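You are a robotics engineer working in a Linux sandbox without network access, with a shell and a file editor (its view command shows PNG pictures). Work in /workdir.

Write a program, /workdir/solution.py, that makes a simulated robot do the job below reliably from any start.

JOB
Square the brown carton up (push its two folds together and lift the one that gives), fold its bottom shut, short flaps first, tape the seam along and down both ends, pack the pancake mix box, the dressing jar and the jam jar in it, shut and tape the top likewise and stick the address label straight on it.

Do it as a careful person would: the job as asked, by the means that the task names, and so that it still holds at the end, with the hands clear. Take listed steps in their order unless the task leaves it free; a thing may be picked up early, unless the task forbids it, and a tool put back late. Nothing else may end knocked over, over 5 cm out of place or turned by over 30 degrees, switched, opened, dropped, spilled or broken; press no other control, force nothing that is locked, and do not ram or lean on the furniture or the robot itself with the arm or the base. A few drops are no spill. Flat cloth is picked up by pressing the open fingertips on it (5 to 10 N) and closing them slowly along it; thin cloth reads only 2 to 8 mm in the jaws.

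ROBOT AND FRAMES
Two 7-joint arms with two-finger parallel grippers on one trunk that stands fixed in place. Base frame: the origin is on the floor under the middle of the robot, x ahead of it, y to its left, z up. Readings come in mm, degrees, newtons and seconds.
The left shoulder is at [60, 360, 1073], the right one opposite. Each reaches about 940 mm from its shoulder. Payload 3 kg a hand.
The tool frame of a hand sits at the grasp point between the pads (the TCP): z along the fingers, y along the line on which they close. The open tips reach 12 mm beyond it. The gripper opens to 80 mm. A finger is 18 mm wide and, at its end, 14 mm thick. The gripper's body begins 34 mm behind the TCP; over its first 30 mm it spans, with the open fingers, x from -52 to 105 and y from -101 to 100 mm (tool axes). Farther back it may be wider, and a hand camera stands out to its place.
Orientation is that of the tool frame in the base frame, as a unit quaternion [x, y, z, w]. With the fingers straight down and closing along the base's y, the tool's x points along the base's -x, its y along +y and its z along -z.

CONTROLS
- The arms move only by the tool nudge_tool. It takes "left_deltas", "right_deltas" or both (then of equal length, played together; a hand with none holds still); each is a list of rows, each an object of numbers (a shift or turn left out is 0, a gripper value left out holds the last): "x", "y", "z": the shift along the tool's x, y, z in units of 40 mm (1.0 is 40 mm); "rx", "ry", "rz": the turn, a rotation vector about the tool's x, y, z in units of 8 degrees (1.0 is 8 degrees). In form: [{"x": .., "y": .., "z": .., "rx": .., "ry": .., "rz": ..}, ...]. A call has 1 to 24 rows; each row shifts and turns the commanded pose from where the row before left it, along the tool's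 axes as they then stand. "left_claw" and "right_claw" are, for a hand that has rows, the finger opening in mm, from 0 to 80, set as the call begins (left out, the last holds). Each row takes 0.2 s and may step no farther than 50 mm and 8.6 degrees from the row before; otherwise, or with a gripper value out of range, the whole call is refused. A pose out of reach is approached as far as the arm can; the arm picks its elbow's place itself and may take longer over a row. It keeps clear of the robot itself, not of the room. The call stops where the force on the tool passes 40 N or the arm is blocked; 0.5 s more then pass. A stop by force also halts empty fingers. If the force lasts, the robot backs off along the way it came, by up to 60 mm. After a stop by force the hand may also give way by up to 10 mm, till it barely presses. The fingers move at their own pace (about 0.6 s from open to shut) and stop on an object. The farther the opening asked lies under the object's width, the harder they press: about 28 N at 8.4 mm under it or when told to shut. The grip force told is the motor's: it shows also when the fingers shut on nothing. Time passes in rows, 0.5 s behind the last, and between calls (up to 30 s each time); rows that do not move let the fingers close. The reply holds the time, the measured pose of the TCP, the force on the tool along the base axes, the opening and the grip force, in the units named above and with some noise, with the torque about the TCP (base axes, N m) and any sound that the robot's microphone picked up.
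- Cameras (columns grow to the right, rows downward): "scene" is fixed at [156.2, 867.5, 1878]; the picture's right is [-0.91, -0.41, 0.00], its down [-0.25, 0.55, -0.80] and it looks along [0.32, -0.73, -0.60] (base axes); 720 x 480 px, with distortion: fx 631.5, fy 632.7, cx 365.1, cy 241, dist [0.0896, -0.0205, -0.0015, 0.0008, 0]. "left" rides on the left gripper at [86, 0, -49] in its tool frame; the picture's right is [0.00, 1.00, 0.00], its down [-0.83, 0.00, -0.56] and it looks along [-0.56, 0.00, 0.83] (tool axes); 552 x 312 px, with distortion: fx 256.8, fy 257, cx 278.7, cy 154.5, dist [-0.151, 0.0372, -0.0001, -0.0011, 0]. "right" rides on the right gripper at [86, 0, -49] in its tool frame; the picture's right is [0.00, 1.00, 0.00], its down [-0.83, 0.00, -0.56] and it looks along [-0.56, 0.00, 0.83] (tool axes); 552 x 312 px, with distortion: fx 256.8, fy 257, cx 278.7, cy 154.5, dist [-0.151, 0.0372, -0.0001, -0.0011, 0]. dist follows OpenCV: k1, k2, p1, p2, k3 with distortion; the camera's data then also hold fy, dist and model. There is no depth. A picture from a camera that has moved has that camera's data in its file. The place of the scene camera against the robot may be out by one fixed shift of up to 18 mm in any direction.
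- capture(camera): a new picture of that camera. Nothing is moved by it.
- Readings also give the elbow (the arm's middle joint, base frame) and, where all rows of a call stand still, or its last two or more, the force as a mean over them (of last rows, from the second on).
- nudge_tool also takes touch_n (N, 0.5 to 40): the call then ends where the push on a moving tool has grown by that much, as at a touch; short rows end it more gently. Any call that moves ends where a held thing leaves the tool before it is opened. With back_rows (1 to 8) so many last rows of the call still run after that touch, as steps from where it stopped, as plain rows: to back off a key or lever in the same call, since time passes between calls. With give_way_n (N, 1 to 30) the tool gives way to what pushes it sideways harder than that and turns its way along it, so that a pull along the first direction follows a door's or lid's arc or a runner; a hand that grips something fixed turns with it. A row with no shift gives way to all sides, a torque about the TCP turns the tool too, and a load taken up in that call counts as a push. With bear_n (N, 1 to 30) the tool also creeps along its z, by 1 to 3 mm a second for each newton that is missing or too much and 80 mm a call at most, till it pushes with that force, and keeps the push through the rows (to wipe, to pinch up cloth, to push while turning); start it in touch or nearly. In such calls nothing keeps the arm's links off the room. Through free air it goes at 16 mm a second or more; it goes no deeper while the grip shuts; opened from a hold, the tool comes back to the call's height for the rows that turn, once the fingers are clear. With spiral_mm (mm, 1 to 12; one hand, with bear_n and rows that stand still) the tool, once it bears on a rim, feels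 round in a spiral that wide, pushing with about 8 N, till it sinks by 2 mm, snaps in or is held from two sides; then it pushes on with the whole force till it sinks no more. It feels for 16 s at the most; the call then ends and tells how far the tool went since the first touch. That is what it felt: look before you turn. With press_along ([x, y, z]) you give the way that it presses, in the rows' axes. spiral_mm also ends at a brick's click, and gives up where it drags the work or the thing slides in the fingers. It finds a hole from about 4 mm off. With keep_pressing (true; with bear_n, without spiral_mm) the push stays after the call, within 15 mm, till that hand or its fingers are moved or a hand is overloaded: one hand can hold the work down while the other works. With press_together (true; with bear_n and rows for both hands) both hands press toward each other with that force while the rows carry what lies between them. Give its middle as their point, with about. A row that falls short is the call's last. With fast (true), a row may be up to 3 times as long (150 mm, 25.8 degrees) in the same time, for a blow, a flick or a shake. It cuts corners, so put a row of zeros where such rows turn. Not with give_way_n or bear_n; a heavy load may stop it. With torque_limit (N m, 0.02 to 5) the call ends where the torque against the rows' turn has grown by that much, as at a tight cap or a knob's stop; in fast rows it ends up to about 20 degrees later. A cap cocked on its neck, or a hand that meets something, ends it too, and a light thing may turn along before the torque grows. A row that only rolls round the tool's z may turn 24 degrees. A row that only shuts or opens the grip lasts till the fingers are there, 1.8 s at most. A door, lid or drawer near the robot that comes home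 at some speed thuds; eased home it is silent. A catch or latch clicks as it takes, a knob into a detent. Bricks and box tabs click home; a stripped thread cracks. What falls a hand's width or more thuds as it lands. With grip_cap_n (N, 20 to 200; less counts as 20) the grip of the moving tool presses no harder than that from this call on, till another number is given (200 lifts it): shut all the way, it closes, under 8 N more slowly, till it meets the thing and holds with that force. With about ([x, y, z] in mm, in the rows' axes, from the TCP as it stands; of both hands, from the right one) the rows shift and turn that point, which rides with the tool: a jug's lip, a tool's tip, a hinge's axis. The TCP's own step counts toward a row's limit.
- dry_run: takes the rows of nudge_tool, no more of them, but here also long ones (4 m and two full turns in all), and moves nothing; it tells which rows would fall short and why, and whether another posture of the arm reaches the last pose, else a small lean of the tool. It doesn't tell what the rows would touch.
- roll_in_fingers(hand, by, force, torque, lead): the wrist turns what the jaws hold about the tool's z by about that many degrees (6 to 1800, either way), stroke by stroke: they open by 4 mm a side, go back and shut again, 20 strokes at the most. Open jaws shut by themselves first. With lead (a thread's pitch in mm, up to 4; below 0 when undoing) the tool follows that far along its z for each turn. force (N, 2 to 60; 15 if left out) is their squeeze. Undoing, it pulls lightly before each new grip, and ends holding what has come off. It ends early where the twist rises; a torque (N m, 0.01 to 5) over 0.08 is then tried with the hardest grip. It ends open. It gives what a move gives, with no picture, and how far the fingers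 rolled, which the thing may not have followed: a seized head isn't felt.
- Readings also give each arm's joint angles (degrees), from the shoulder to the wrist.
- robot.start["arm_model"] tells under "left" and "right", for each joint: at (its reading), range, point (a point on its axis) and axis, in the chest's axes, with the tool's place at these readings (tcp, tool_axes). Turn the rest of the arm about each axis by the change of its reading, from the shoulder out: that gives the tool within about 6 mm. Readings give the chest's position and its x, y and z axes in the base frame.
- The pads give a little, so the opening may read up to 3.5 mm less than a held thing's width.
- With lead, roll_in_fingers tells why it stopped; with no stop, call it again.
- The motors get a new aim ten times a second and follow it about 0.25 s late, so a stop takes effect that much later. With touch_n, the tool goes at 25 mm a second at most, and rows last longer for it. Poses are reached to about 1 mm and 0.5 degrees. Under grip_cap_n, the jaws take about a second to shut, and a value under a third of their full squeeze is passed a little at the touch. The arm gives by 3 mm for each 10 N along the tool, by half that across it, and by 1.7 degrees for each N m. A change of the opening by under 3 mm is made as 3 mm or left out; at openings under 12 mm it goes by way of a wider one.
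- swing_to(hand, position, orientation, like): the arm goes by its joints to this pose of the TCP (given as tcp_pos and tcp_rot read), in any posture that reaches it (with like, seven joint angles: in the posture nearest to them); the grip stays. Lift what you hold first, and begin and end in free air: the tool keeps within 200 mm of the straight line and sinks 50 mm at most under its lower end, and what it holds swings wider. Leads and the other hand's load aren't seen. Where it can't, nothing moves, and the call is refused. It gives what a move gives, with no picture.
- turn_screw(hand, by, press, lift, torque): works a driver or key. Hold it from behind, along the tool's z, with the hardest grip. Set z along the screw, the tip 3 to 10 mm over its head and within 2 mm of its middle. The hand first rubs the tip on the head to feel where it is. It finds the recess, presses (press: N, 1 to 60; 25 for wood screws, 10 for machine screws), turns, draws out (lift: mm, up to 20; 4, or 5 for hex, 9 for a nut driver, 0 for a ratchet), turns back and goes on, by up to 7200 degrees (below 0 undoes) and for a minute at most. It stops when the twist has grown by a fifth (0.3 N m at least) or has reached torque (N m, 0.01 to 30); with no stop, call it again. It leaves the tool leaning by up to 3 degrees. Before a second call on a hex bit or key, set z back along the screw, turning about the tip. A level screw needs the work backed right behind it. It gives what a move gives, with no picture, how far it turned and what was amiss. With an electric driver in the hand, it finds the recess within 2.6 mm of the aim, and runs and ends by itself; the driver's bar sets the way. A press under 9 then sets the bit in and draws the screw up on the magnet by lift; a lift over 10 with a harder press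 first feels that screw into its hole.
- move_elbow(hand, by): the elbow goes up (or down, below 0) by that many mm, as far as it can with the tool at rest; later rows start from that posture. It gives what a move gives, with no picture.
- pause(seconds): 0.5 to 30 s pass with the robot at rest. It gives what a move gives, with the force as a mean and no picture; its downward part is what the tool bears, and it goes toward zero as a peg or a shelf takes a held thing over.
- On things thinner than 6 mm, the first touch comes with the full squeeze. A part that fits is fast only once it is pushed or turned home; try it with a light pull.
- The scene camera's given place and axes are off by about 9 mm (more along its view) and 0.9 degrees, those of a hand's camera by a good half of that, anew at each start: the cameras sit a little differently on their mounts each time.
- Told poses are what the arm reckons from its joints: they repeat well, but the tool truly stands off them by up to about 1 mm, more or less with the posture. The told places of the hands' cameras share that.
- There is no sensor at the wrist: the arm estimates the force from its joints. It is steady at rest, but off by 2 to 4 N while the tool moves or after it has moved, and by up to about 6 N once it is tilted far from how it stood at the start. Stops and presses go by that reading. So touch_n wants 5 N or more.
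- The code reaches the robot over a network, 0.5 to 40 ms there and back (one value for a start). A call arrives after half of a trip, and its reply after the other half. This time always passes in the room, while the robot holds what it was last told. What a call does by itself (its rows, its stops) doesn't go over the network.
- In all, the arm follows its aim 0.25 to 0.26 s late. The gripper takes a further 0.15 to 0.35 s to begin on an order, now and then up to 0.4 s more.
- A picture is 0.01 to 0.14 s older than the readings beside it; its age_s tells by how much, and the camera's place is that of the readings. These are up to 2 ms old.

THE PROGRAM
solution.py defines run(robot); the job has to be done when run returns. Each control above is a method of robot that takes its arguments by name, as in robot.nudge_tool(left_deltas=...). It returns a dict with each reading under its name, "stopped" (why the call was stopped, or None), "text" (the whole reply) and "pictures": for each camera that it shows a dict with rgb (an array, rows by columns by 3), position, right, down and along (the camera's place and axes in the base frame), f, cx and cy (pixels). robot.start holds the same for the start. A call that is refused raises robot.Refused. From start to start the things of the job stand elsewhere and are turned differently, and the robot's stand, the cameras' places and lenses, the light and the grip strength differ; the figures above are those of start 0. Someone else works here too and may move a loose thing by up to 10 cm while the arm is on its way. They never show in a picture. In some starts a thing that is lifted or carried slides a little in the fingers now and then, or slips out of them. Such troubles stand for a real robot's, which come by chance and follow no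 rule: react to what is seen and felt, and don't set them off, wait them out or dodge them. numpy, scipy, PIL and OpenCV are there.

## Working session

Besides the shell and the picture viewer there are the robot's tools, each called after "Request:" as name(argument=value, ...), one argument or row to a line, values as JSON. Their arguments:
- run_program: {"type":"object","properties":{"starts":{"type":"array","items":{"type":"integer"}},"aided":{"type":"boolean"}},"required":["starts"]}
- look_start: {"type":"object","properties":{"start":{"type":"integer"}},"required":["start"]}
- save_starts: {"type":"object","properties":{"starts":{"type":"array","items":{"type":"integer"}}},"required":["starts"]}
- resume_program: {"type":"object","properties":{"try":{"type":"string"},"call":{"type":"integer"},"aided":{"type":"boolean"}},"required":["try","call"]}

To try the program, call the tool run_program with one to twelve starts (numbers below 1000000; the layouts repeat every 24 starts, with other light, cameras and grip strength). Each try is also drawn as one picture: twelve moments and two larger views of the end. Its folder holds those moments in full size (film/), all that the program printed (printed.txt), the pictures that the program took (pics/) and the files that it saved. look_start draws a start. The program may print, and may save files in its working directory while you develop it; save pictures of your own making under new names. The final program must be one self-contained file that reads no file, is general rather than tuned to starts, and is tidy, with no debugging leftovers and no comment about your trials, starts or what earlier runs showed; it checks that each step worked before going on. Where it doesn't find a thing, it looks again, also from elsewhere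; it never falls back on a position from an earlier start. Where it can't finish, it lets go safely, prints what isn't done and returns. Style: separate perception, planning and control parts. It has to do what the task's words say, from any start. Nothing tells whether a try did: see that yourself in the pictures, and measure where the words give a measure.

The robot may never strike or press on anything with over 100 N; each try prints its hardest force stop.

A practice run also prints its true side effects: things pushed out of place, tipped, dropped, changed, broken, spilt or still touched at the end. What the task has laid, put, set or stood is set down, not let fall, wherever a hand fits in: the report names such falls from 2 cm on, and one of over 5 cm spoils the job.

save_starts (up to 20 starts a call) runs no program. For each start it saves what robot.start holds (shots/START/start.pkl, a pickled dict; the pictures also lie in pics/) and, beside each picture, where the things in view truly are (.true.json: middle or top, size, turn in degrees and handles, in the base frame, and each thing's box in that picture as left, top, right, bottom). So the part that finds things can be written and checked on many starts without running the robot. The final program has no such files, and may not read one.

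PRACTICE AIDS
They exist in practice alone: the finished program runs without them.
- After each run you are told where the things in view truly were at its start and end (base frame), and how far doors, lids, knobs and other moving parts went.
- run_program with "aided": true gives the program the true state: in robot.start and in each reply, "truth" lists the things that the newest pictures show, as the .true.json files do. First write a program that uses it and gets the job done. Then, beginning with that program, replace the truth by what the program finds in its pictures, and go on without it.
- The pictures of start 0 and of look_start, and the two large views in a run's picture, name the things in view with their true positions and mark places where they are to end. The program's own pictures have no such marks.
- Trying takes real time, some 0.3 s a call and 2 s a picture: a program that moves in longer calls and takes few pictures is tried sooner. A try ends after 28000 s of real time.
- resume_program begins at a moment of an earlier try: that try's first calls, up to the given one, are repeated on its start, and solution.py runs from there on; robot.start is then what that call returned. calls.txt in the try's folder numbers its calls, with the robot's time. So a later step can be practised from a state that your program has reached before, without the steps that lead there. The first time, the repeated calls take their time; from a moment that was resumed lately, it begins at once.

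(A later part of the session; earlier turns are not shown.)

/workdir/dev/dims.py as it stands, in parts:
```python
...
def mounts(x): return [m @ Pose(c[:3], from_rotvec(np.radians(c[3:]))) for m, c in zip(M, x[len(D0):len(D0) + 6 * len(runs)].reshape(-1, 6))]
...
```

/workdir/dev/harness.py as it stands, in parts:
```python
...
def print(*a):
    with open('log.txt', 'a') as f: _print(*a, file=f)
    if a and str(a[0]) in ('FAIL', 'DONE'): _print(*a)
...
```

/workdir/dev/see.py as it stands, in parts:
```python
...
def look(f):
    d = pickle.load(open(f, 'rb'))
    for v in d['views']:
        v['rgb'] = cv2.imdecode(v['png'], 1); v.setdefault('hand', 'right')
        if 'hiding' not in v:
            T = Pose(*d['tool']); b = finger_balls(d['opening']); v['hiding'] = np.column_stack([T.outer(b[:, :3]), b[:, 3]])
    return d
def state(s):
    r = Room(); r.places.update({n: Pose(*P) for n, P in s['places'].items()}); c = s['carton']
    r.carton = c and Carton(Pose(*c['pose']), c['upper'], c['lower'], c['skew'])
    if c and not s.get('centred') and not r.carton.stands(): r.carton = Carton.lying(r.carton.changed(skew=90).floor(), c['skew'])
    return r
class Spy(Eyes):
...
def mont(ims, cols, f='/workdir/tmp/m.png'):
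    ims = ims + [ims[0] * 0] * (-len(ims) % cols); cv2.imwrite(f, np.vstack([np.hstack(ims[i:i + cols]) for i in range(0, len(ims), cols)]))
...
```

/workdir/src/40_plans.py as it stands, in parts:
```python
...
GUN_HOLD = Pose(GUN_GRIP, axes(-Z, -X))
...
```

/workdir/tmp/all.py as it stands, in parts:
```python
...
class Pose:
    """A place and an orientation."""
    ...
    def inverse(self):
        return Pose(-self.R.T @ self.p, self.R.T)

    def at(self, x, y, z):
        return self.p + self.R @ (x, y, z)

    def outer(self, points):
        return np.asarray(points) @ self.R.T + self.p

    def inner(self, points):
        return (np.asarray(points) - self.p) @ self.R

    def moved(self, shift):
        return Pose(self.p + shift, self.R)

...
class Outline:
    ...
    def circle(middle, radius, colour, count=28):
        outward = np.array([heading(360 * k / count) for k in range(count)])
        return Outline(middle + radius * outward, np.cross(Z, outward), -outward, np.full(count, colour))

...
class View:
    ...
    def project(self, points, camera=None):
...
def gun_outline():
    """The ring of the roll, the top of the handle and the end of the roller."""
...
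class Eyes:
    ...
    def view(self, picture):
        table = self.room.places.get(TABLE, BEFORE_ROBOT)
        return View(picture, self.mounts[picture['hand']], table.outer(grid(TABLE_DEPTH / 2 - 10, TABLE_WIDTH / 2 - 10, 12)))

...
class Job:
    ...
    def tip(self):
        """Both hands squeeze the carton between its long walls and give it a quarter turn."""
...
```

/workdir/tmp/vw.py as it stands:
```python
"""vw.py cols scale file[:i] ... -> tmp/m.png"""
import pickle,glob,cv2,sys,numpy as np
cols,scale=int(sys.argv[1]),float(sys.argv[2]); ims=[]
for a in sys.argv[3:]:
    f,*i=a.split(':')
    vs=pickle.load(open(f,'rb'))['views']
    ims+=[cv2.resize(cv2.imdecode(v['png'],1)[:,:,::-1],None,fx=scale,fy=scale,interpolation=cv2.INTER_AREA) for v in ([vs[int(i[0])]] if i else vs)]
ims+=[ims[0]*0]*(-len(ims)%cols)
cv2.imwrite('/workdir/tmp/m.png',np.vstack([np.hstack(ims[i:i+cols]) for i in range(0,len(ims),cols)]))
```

```bash
cd /workdir; cat runs/077_start22/log.txt | cut -c1-200
```

```text
far roller [119.4  -1.1 -30.1] L [-0.4  3.6 17.4] R [ 5.8 -0.3 -3.6] Ty -1.12 w 22.1 rips 2 False
far roller [118.8  -1.6 -10.3] L [-0.8  3.9 17.4] R [ 4.8 -0.6 -4.8] Ty -0.94 w 22.1 rips 3 False
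far roller [114.2   0.2   3.5] L [ 1.4  2.7 17.1] R [ 4.3 -0.2 -1.2] Ty -0.36 w 22.1 rips 4 False
far roller [113.5  -0.8   7.6] L [ 1.8  2.9 17. ] R [ 1.8  0.  -2.4] Ty -0.04 w 22.0 rips 4 False
far roller [109.8  -0.2  10.1] L [ 1.7  2.8 17. ] R [ 1.3 -0.7 -2.3] Ty -0.14 w 21.8 rips 4 False
far roller [107.7   0.4  10.5] L [ 1.9  2.8 16.9] R [ 1.4 -0.2 -0.4] Ty -0.22 w 21.8 rips 4 False
     err[-1.4  2.6 -0.3] true 90 - 90 90 skew 88.0 [ 1.9  2.8 16.9] [ 1.4 -0.2 -0.4]
top roller [96.  -1.9 10.6] L [ 1.9  2.8 16.8] R [ 0.7 -0.8 -0.1] Ty 0.07 w 21.8 rips 4 False
top roller [74.1 -0.5 10.7] L [ 1.7  3.  16.8] R [1.  0.5 0.9] Ty -0.18 w 21.8 rips 5 False
top roller [62.8 -1.  10.8] L [ 1.7  2.8 17.3] R [1.9 0.2 0.2] Ty -0.09 w 21.8 rips 6 False
     err[-1.   5.6 -0.5] true 90 - 90 90 skew 88.0 [-5.   1.8 16.5] [ 1.1 -0.8  0.5]
top roller [40.2 -1.2 10.9] L [-4.6  1.2 16.4] R [0.8 0.2 1. ] Ty -0.27 w 21.8 rips 7 False
top roller [16.2 -0.6 11.1] L [-4.3  1.9 16.3] R [1.2 0.2 2.2] Ty -0.42 w 21.8 rips 9 False
top roller [-6.4 -0.7 11. ] L [-4.2  1.3 16.1] R [ 1.3 -0.7  2.6] Ty -0.30 w 21.8 rips 10 False
top roller [-27.4  -0.6  11.2] L [-4.1  1.4 15.8] R [0.4 0.8 4. ] Ty -0.37 w 21.8 rips 11 False
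top roller [-51.6  -0.4  11.3] L [-4.2  1.6 16.2] R [ 1.3 -0.4  2.2] Ty -0.34 w 21.8 rips 12 False
top roller [-74.1  -0.8  11.4] L [-4.7  2.6 16.2] R [0.7 0.5 2.6] Ty -0.55 w 21.8 rips 14 False
top roller [-97.8  -1.1  11.4] L [-4.2  1.7 16.2] R [1.8 0.4 3.5] Ty -0.72 w 21.8 rips 15 False
top roller [-112.    -0.9    6.8] L [-4.6  1.9 16.6] R [ 0.6  0.1 -2.9] Ty 0.19 w 21.8 rips 15 False
     err[-1.1  5.6 -0.4] true 90 90 90 90 skew 88.0 [-4.6  1.9 16.6] [ 0.6  0.1 -2.9]
near roller [-111.8   -0.9    9.4] L [-4.5  2.5 16.9] R [-0.3  1.2 -3.2] Ty 0.18 w 21.8 rips 15 False
near roller [-114.    -0.8    8. ] L [-4.3  2.3 16.8] R [ 0.5  0.2 -2.3] Ty 0.20 w 21.8 rips 15 False
near roller [-115.7   -1.3    5. ] L [-3.8  1.7 16.2] R [ 0.7  0.5 -2.9] Ty 0.22 w 21.8 rips 15 False
near roller [-116.2   -1.     1.8] L [-3.2  2.  16. ] R [-0.2  0.1 -2.1] Ty 0.07 w 21.8 rips 15 False
near roller [-117.7   -0.2   -6.8] L [-3.4  2.1 16.4] R [-2.7 -0.5 -3.2] Ty 0.07 w 21.8 rips 15 False
near roller [-117.4   -0.5  -25.7] L [-2.   1.4 16.1] R [-2.9  0.4 -1.2] Ty 0.19 w 21.8 rips 17 False
near roller [-117.    -1.   -45.9] L [-1.   1.5 15.8] R [-4.6 -1.4 -2.1] Ty -0.08 w 21.8 rips 18 False
near roller [-117.1   -1.2  -55.3] L [-1.1  1.3 15.9] R [-3.4 -0.9 -2.1] Ty -0.02 w 21.8 rips 18 False
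     err[-2.4  5.4 -0.4] true 90 90 90 90 skew 87.9 [-1.1  1.3 15.9] [-3.4 -0.9 -2.1]
cut roller [-134.5   -0.6  -54.6] L [-1.4  2.2 16.4] R [ 0.6 -0.4 -3.5] Ty 0.19 w 21.8 rips 18 False
cut roller [-134.6   -0.5  -53.9] L [-1.2  1.7 16. ] R [ 0.1 -0.6 -4.2] Ty 0.15 w 21.8 rips 18 False
cut roller [-133.9   -0.6  -54.2] L [-1.1  1.4 16. ] R [ 0.4  0.5 -3.6] Ty 0.20 w 21.8 rips 18 False
cut roller [-133.8   -0.4  -53.2] L [-1.   0.6 15.2] R [-0.4  0.7 -3.1] Ty 0.24 w 21.8 rips 18 False
cut roller [-134.3   -0.1  -53.4] L [-1.5  0.9 15.9] R [-1.1  0.  -3.2] Ty 0.12 w 21.8 rips 18 False
cut roller [-134.4   -0.3  -54.1] L [-0.6  0.7 15.1] R [-0.8  0.  -3.4] Ty -0.01 w 21.8 rips 18 False
ahead roller [-127.1   -0.2  -54.1] L [-0.5  0.8 15.4] R [-1.  -0.1 -3.4] Ty 0.08 w 21.8 rips 18 False
ahead roller [-124.8   -1.   -54. ] L [-0.4  1.  15.3] R [-0.9 -0.5 -4.2] Ty 0.20 w 21.8 rips 18 False
ahead roller [-123.     0.1  -54.4] L [-0.4  1.  15.2] R [-0.8 -0.6 -4.1] Ty 0.14 w 21.8 rips 18 False
ahead roller [-121.2   -0.6  -54.2] L [-0.3  0.9 15.2] R [-0.7 -0.2 -4.9] Ty 0.17 w 21.8 rips 18 False
ahead roller [-120.2   -0.3  -54.6] L [ 0.1  0.4 15.1] R [-2.   0.  -4.4] Ty 0.27 w 21.8 rips 18 True
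     err[-2.1 -0.2 -0.4] true 90 90 90 90 skew 87.9 [2.4 0.7 0. ] [-0.1 -0.3 -3. ]
    1 t536 end0 [ 2.4  1.1 -0.3] [0.  0.1 1.1] 80.0 rips 18 snaps 1 (array([-139. , -430.1,  257.6]), 0)
    2 t543 end180 [ 3.1  2.3 -1.2] [-0.8  0.1 -0.3] 80.0 rips 18 snaps 1 (array([-139.3,  422.8,  202.6]), 0)
    3 t545 end150 [ 2.9  2.6 -0.6] [0.8 0.3 0.1] 80.0 rips 18 snaps 1 (array([ 91.2, 411.7, 225.7]), 0)
== 5 turn_over 545 call 69
    4 t550 MISS  cart 141/206 [ 644.7 -206.5] -2.0 [90 90 90 90] 87.2 err[-2.1 -0.2 -0.4] true 90 90 90 90 skew 87.9  
    5 t555   cart 204/390 cart 189/455 [ 646.  -203.9] -1.1 [90 90 90 90] 87.2 err[-0.7  2.  -0.4] true 90 90 90 90 skew 87.9  
squeezed t575 L [ 651.7 -112.   867.9] F[-1.4 21.8 -4.3] w0.0 R [ 643.6 -298.1  868.2] F[ -0.1 -19.8   0.8] w80.0
turned t585 L [ 667.9 -124.   858.1] F[ 0.7 20.4  3.1] w0.0 R [ 665.5 -310.   848.6] F[ -2.  -23.7   6.2] w80.0
    6 t596   cart 155/191 [ 660.3 -212.9] 0.5  87.2 err[-1.   3.5  0. ] true  skew 87.9  
squeezed t615 L [ 652.8 -122.4  854.9] F[-1.3 22.8 -5. ] w0.0 R [ 650.6 -308.4  845.6] F[  0.5 -18.6   0.1] w80.0
turned t624 L [ 652.7 -124.7  807.5] F[ 2.4 21.   3.3] w0.0 R [ 650.  -310.7  804.7] F[ -3.7 -23.3   4. ] w80.0
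    7 t636   cart 198/282 [ 647.6 -213.1] 0.6 [-1 -2  2 -2] 92.8 err[-0.1  3.4 -0.2] true 0 0 1 0 skew 87.9  
```

```bash
cd /workdir; R=runs/077_start22; python3 tmp/vw.py 3 1.0 $R/look001.pkl $R/look002.pkl $R/look003.pkl $R/look006.pkl runs/074_start11/look022.pkl runs/074_start22/look066.pkl
```

```text
(no output)
```

View /workdir/tmp/m.png

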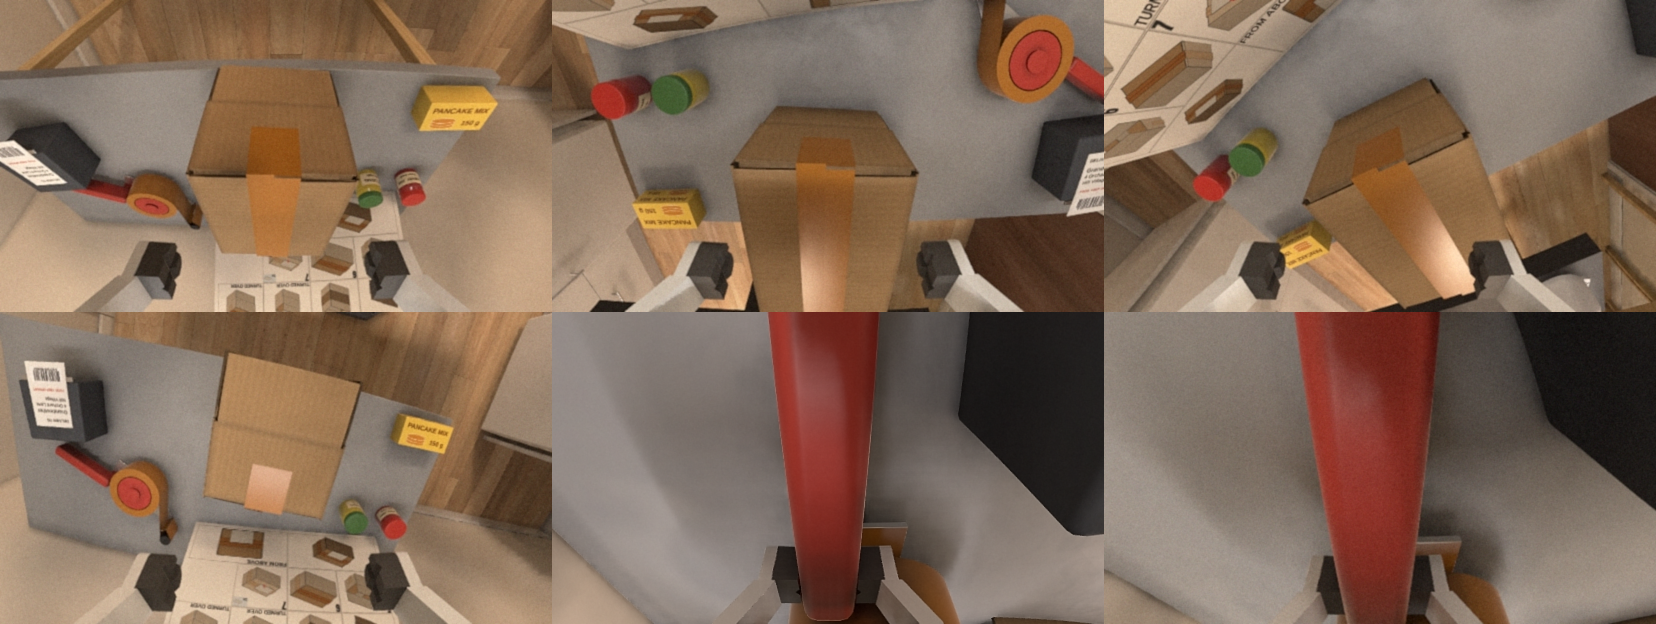

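```bash
cd /workdir
cat > tmp/g1.py <<'E'
exec(open('/workdir/dev/see.py').read())
def gun_true(d):
    t=d['truth'].get('red tape gun'); T=Pose(*d['tool']); return t and T.inner(t['centre'])
ims=[]
for f in ('runs/074_start22/look019.pkl','runs/074_start11/look022.pkl','runs/074_start22/look020.pkl','runs/074_start11/look023.pkl','runs/074_start18/look033.pkl','runs/074_start7/look029.pkl'):
    d=look(f); T=Pose(*d['tool']); p=d['views'][0]; p['hiding']=np.zeros((0,4)); e=Spy(state(d['after'])); e.mounts['right']=Pose(*d['mount']); v=e.view(p)
    c=gun_true(d); G=T@GUN_HOLD.inverse(); G=G.moved(T.outer(c)-G.at(0,0,29)); print(c, d['truth']['red tape gun'])
    im=cv2.resize(p['rgb'][150:,150:450,::-1],None,fx=2,fy=2,interpolation=cv2.INTER_CUBIC)
    for q in v.project(G.outer(gun_outline().points)): cv2.circle(im,(int((q[0]-150+.5)*2),int((q[1]-150+.5)*2)),2,(0,255,0),-1)
    ims.append(im)
mont(ims,2)
E
python3 tmp/g1.py
```

```text
[-39.6  17.4   0.5] {'name': 'red tape gun', 'centre': [828.0, -507.0, 783.0], 'size': [307.0, 125.0, 58.0], 'yaw': 66.0, 'tilt': 0, 'foot_top_z': [753.0, 812.0], 'handles': [[805.0, -600.0, 782.0]]}
[-46.3  17.4   8.9] {'name': 'red tape gun', 'centre': [824.0, -469.0, 783.0], 'size': [307.0, 125.0, 58.0], 'yaw': 84.0, 'tilt': 0, 'foot_top_z': [754.0, 812.0], 'handles': [[831.0, -564.0, 783.0]]}
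[-40.3  17.8   0.8] {'name': 'red tape gun', 'centre': [839.0, -212.0, 1101.0], 'size': [307.0, 125.0, 58.0], 'yaw': 178.0, 'tilt': 90, 'foot_top_z': [943.0, 1259.0], 'handles': [[829.0, -212.0, 1196.0]]}
[-45.5  16.8   9.2] {'name': 'red tape gun', 'centre': [808.0, -279.0, 1102.0], 'size': [307.0, 125.0, 58.0], 'yaw': 176.0, 'tilt': 89, 'foot_top_z': [943.0, 1261.0], 'handles': [[800.0, -274.0, 1196.0]]}
[-43.1  17.6   0.7] {'name': 'red tape gun', 'centre': [822.0, -229.0, 1098.0], 'size': [307.0, 125.0, 58.0], 'yaw': 174.0, 'tilt': 90, 'foot_top_z': [940.0, 1257.0], 'handles': [[813.0, -228.0, 1193.0]]}
[-41.5  17.2   1.2] {'name': 'red tape gun', 'centre': [814.0, -222.0, 1100.0], 'size': [307.0, 125.0, 58.0], 'yaw': 145.0, 'tilt': 92, 'foot_top_z': [941.0, 1259.0], 'handles': [[805.0, -224.0, 1195.0]]}
```

View /workdir/tmp/m.png

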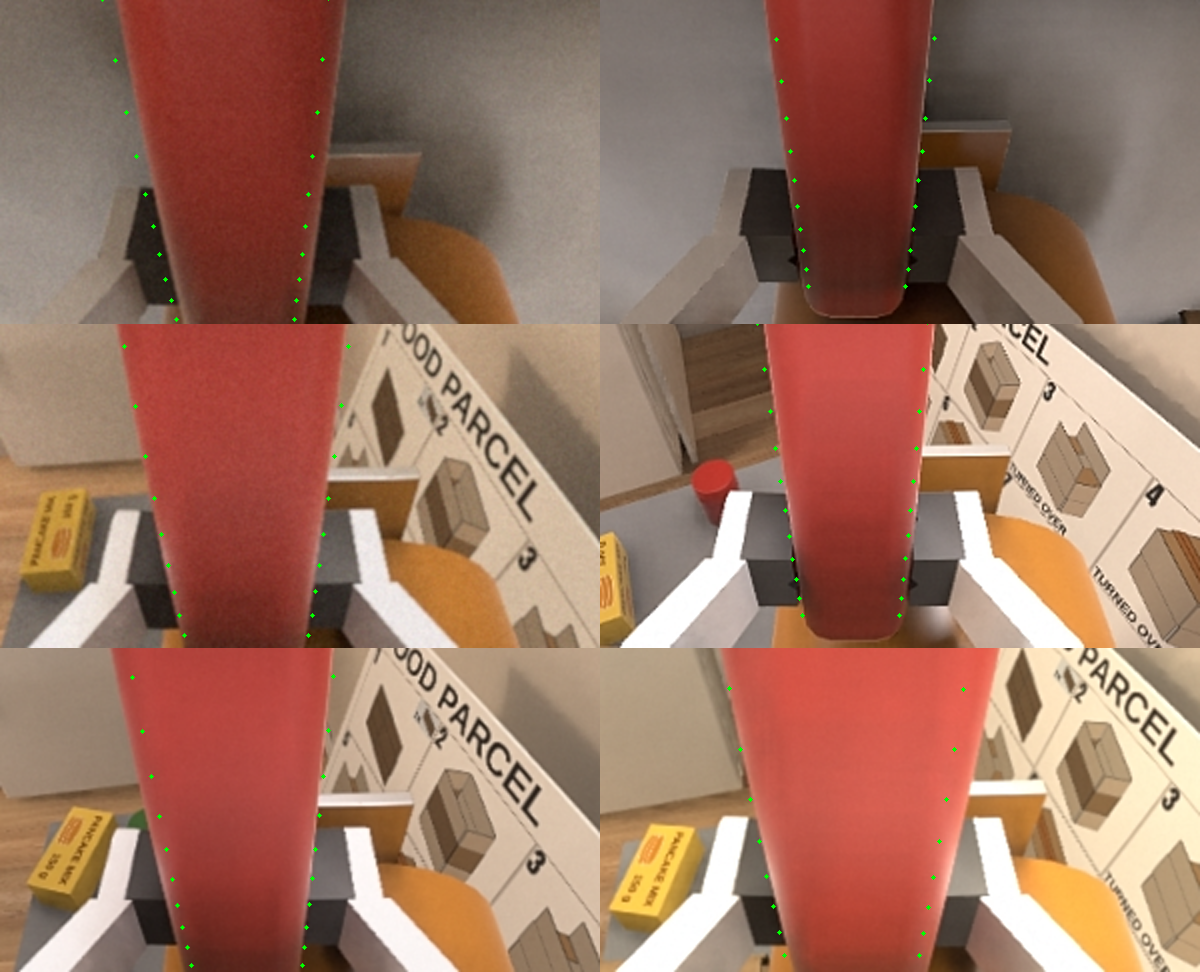

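```bash
cd /workdir && wc -l src/*.py
```

```text
   197 src/10_geometry.py
   109 src/15_things.py
   224 src/20_pictures.py
   242 src/25_eyes.py
   219 src/30_arms.py
   308 src/40_plans.py
   283 src/45_choices.py
   169 src/50_body.py
   564 src/60_job.py
  2315 total
```

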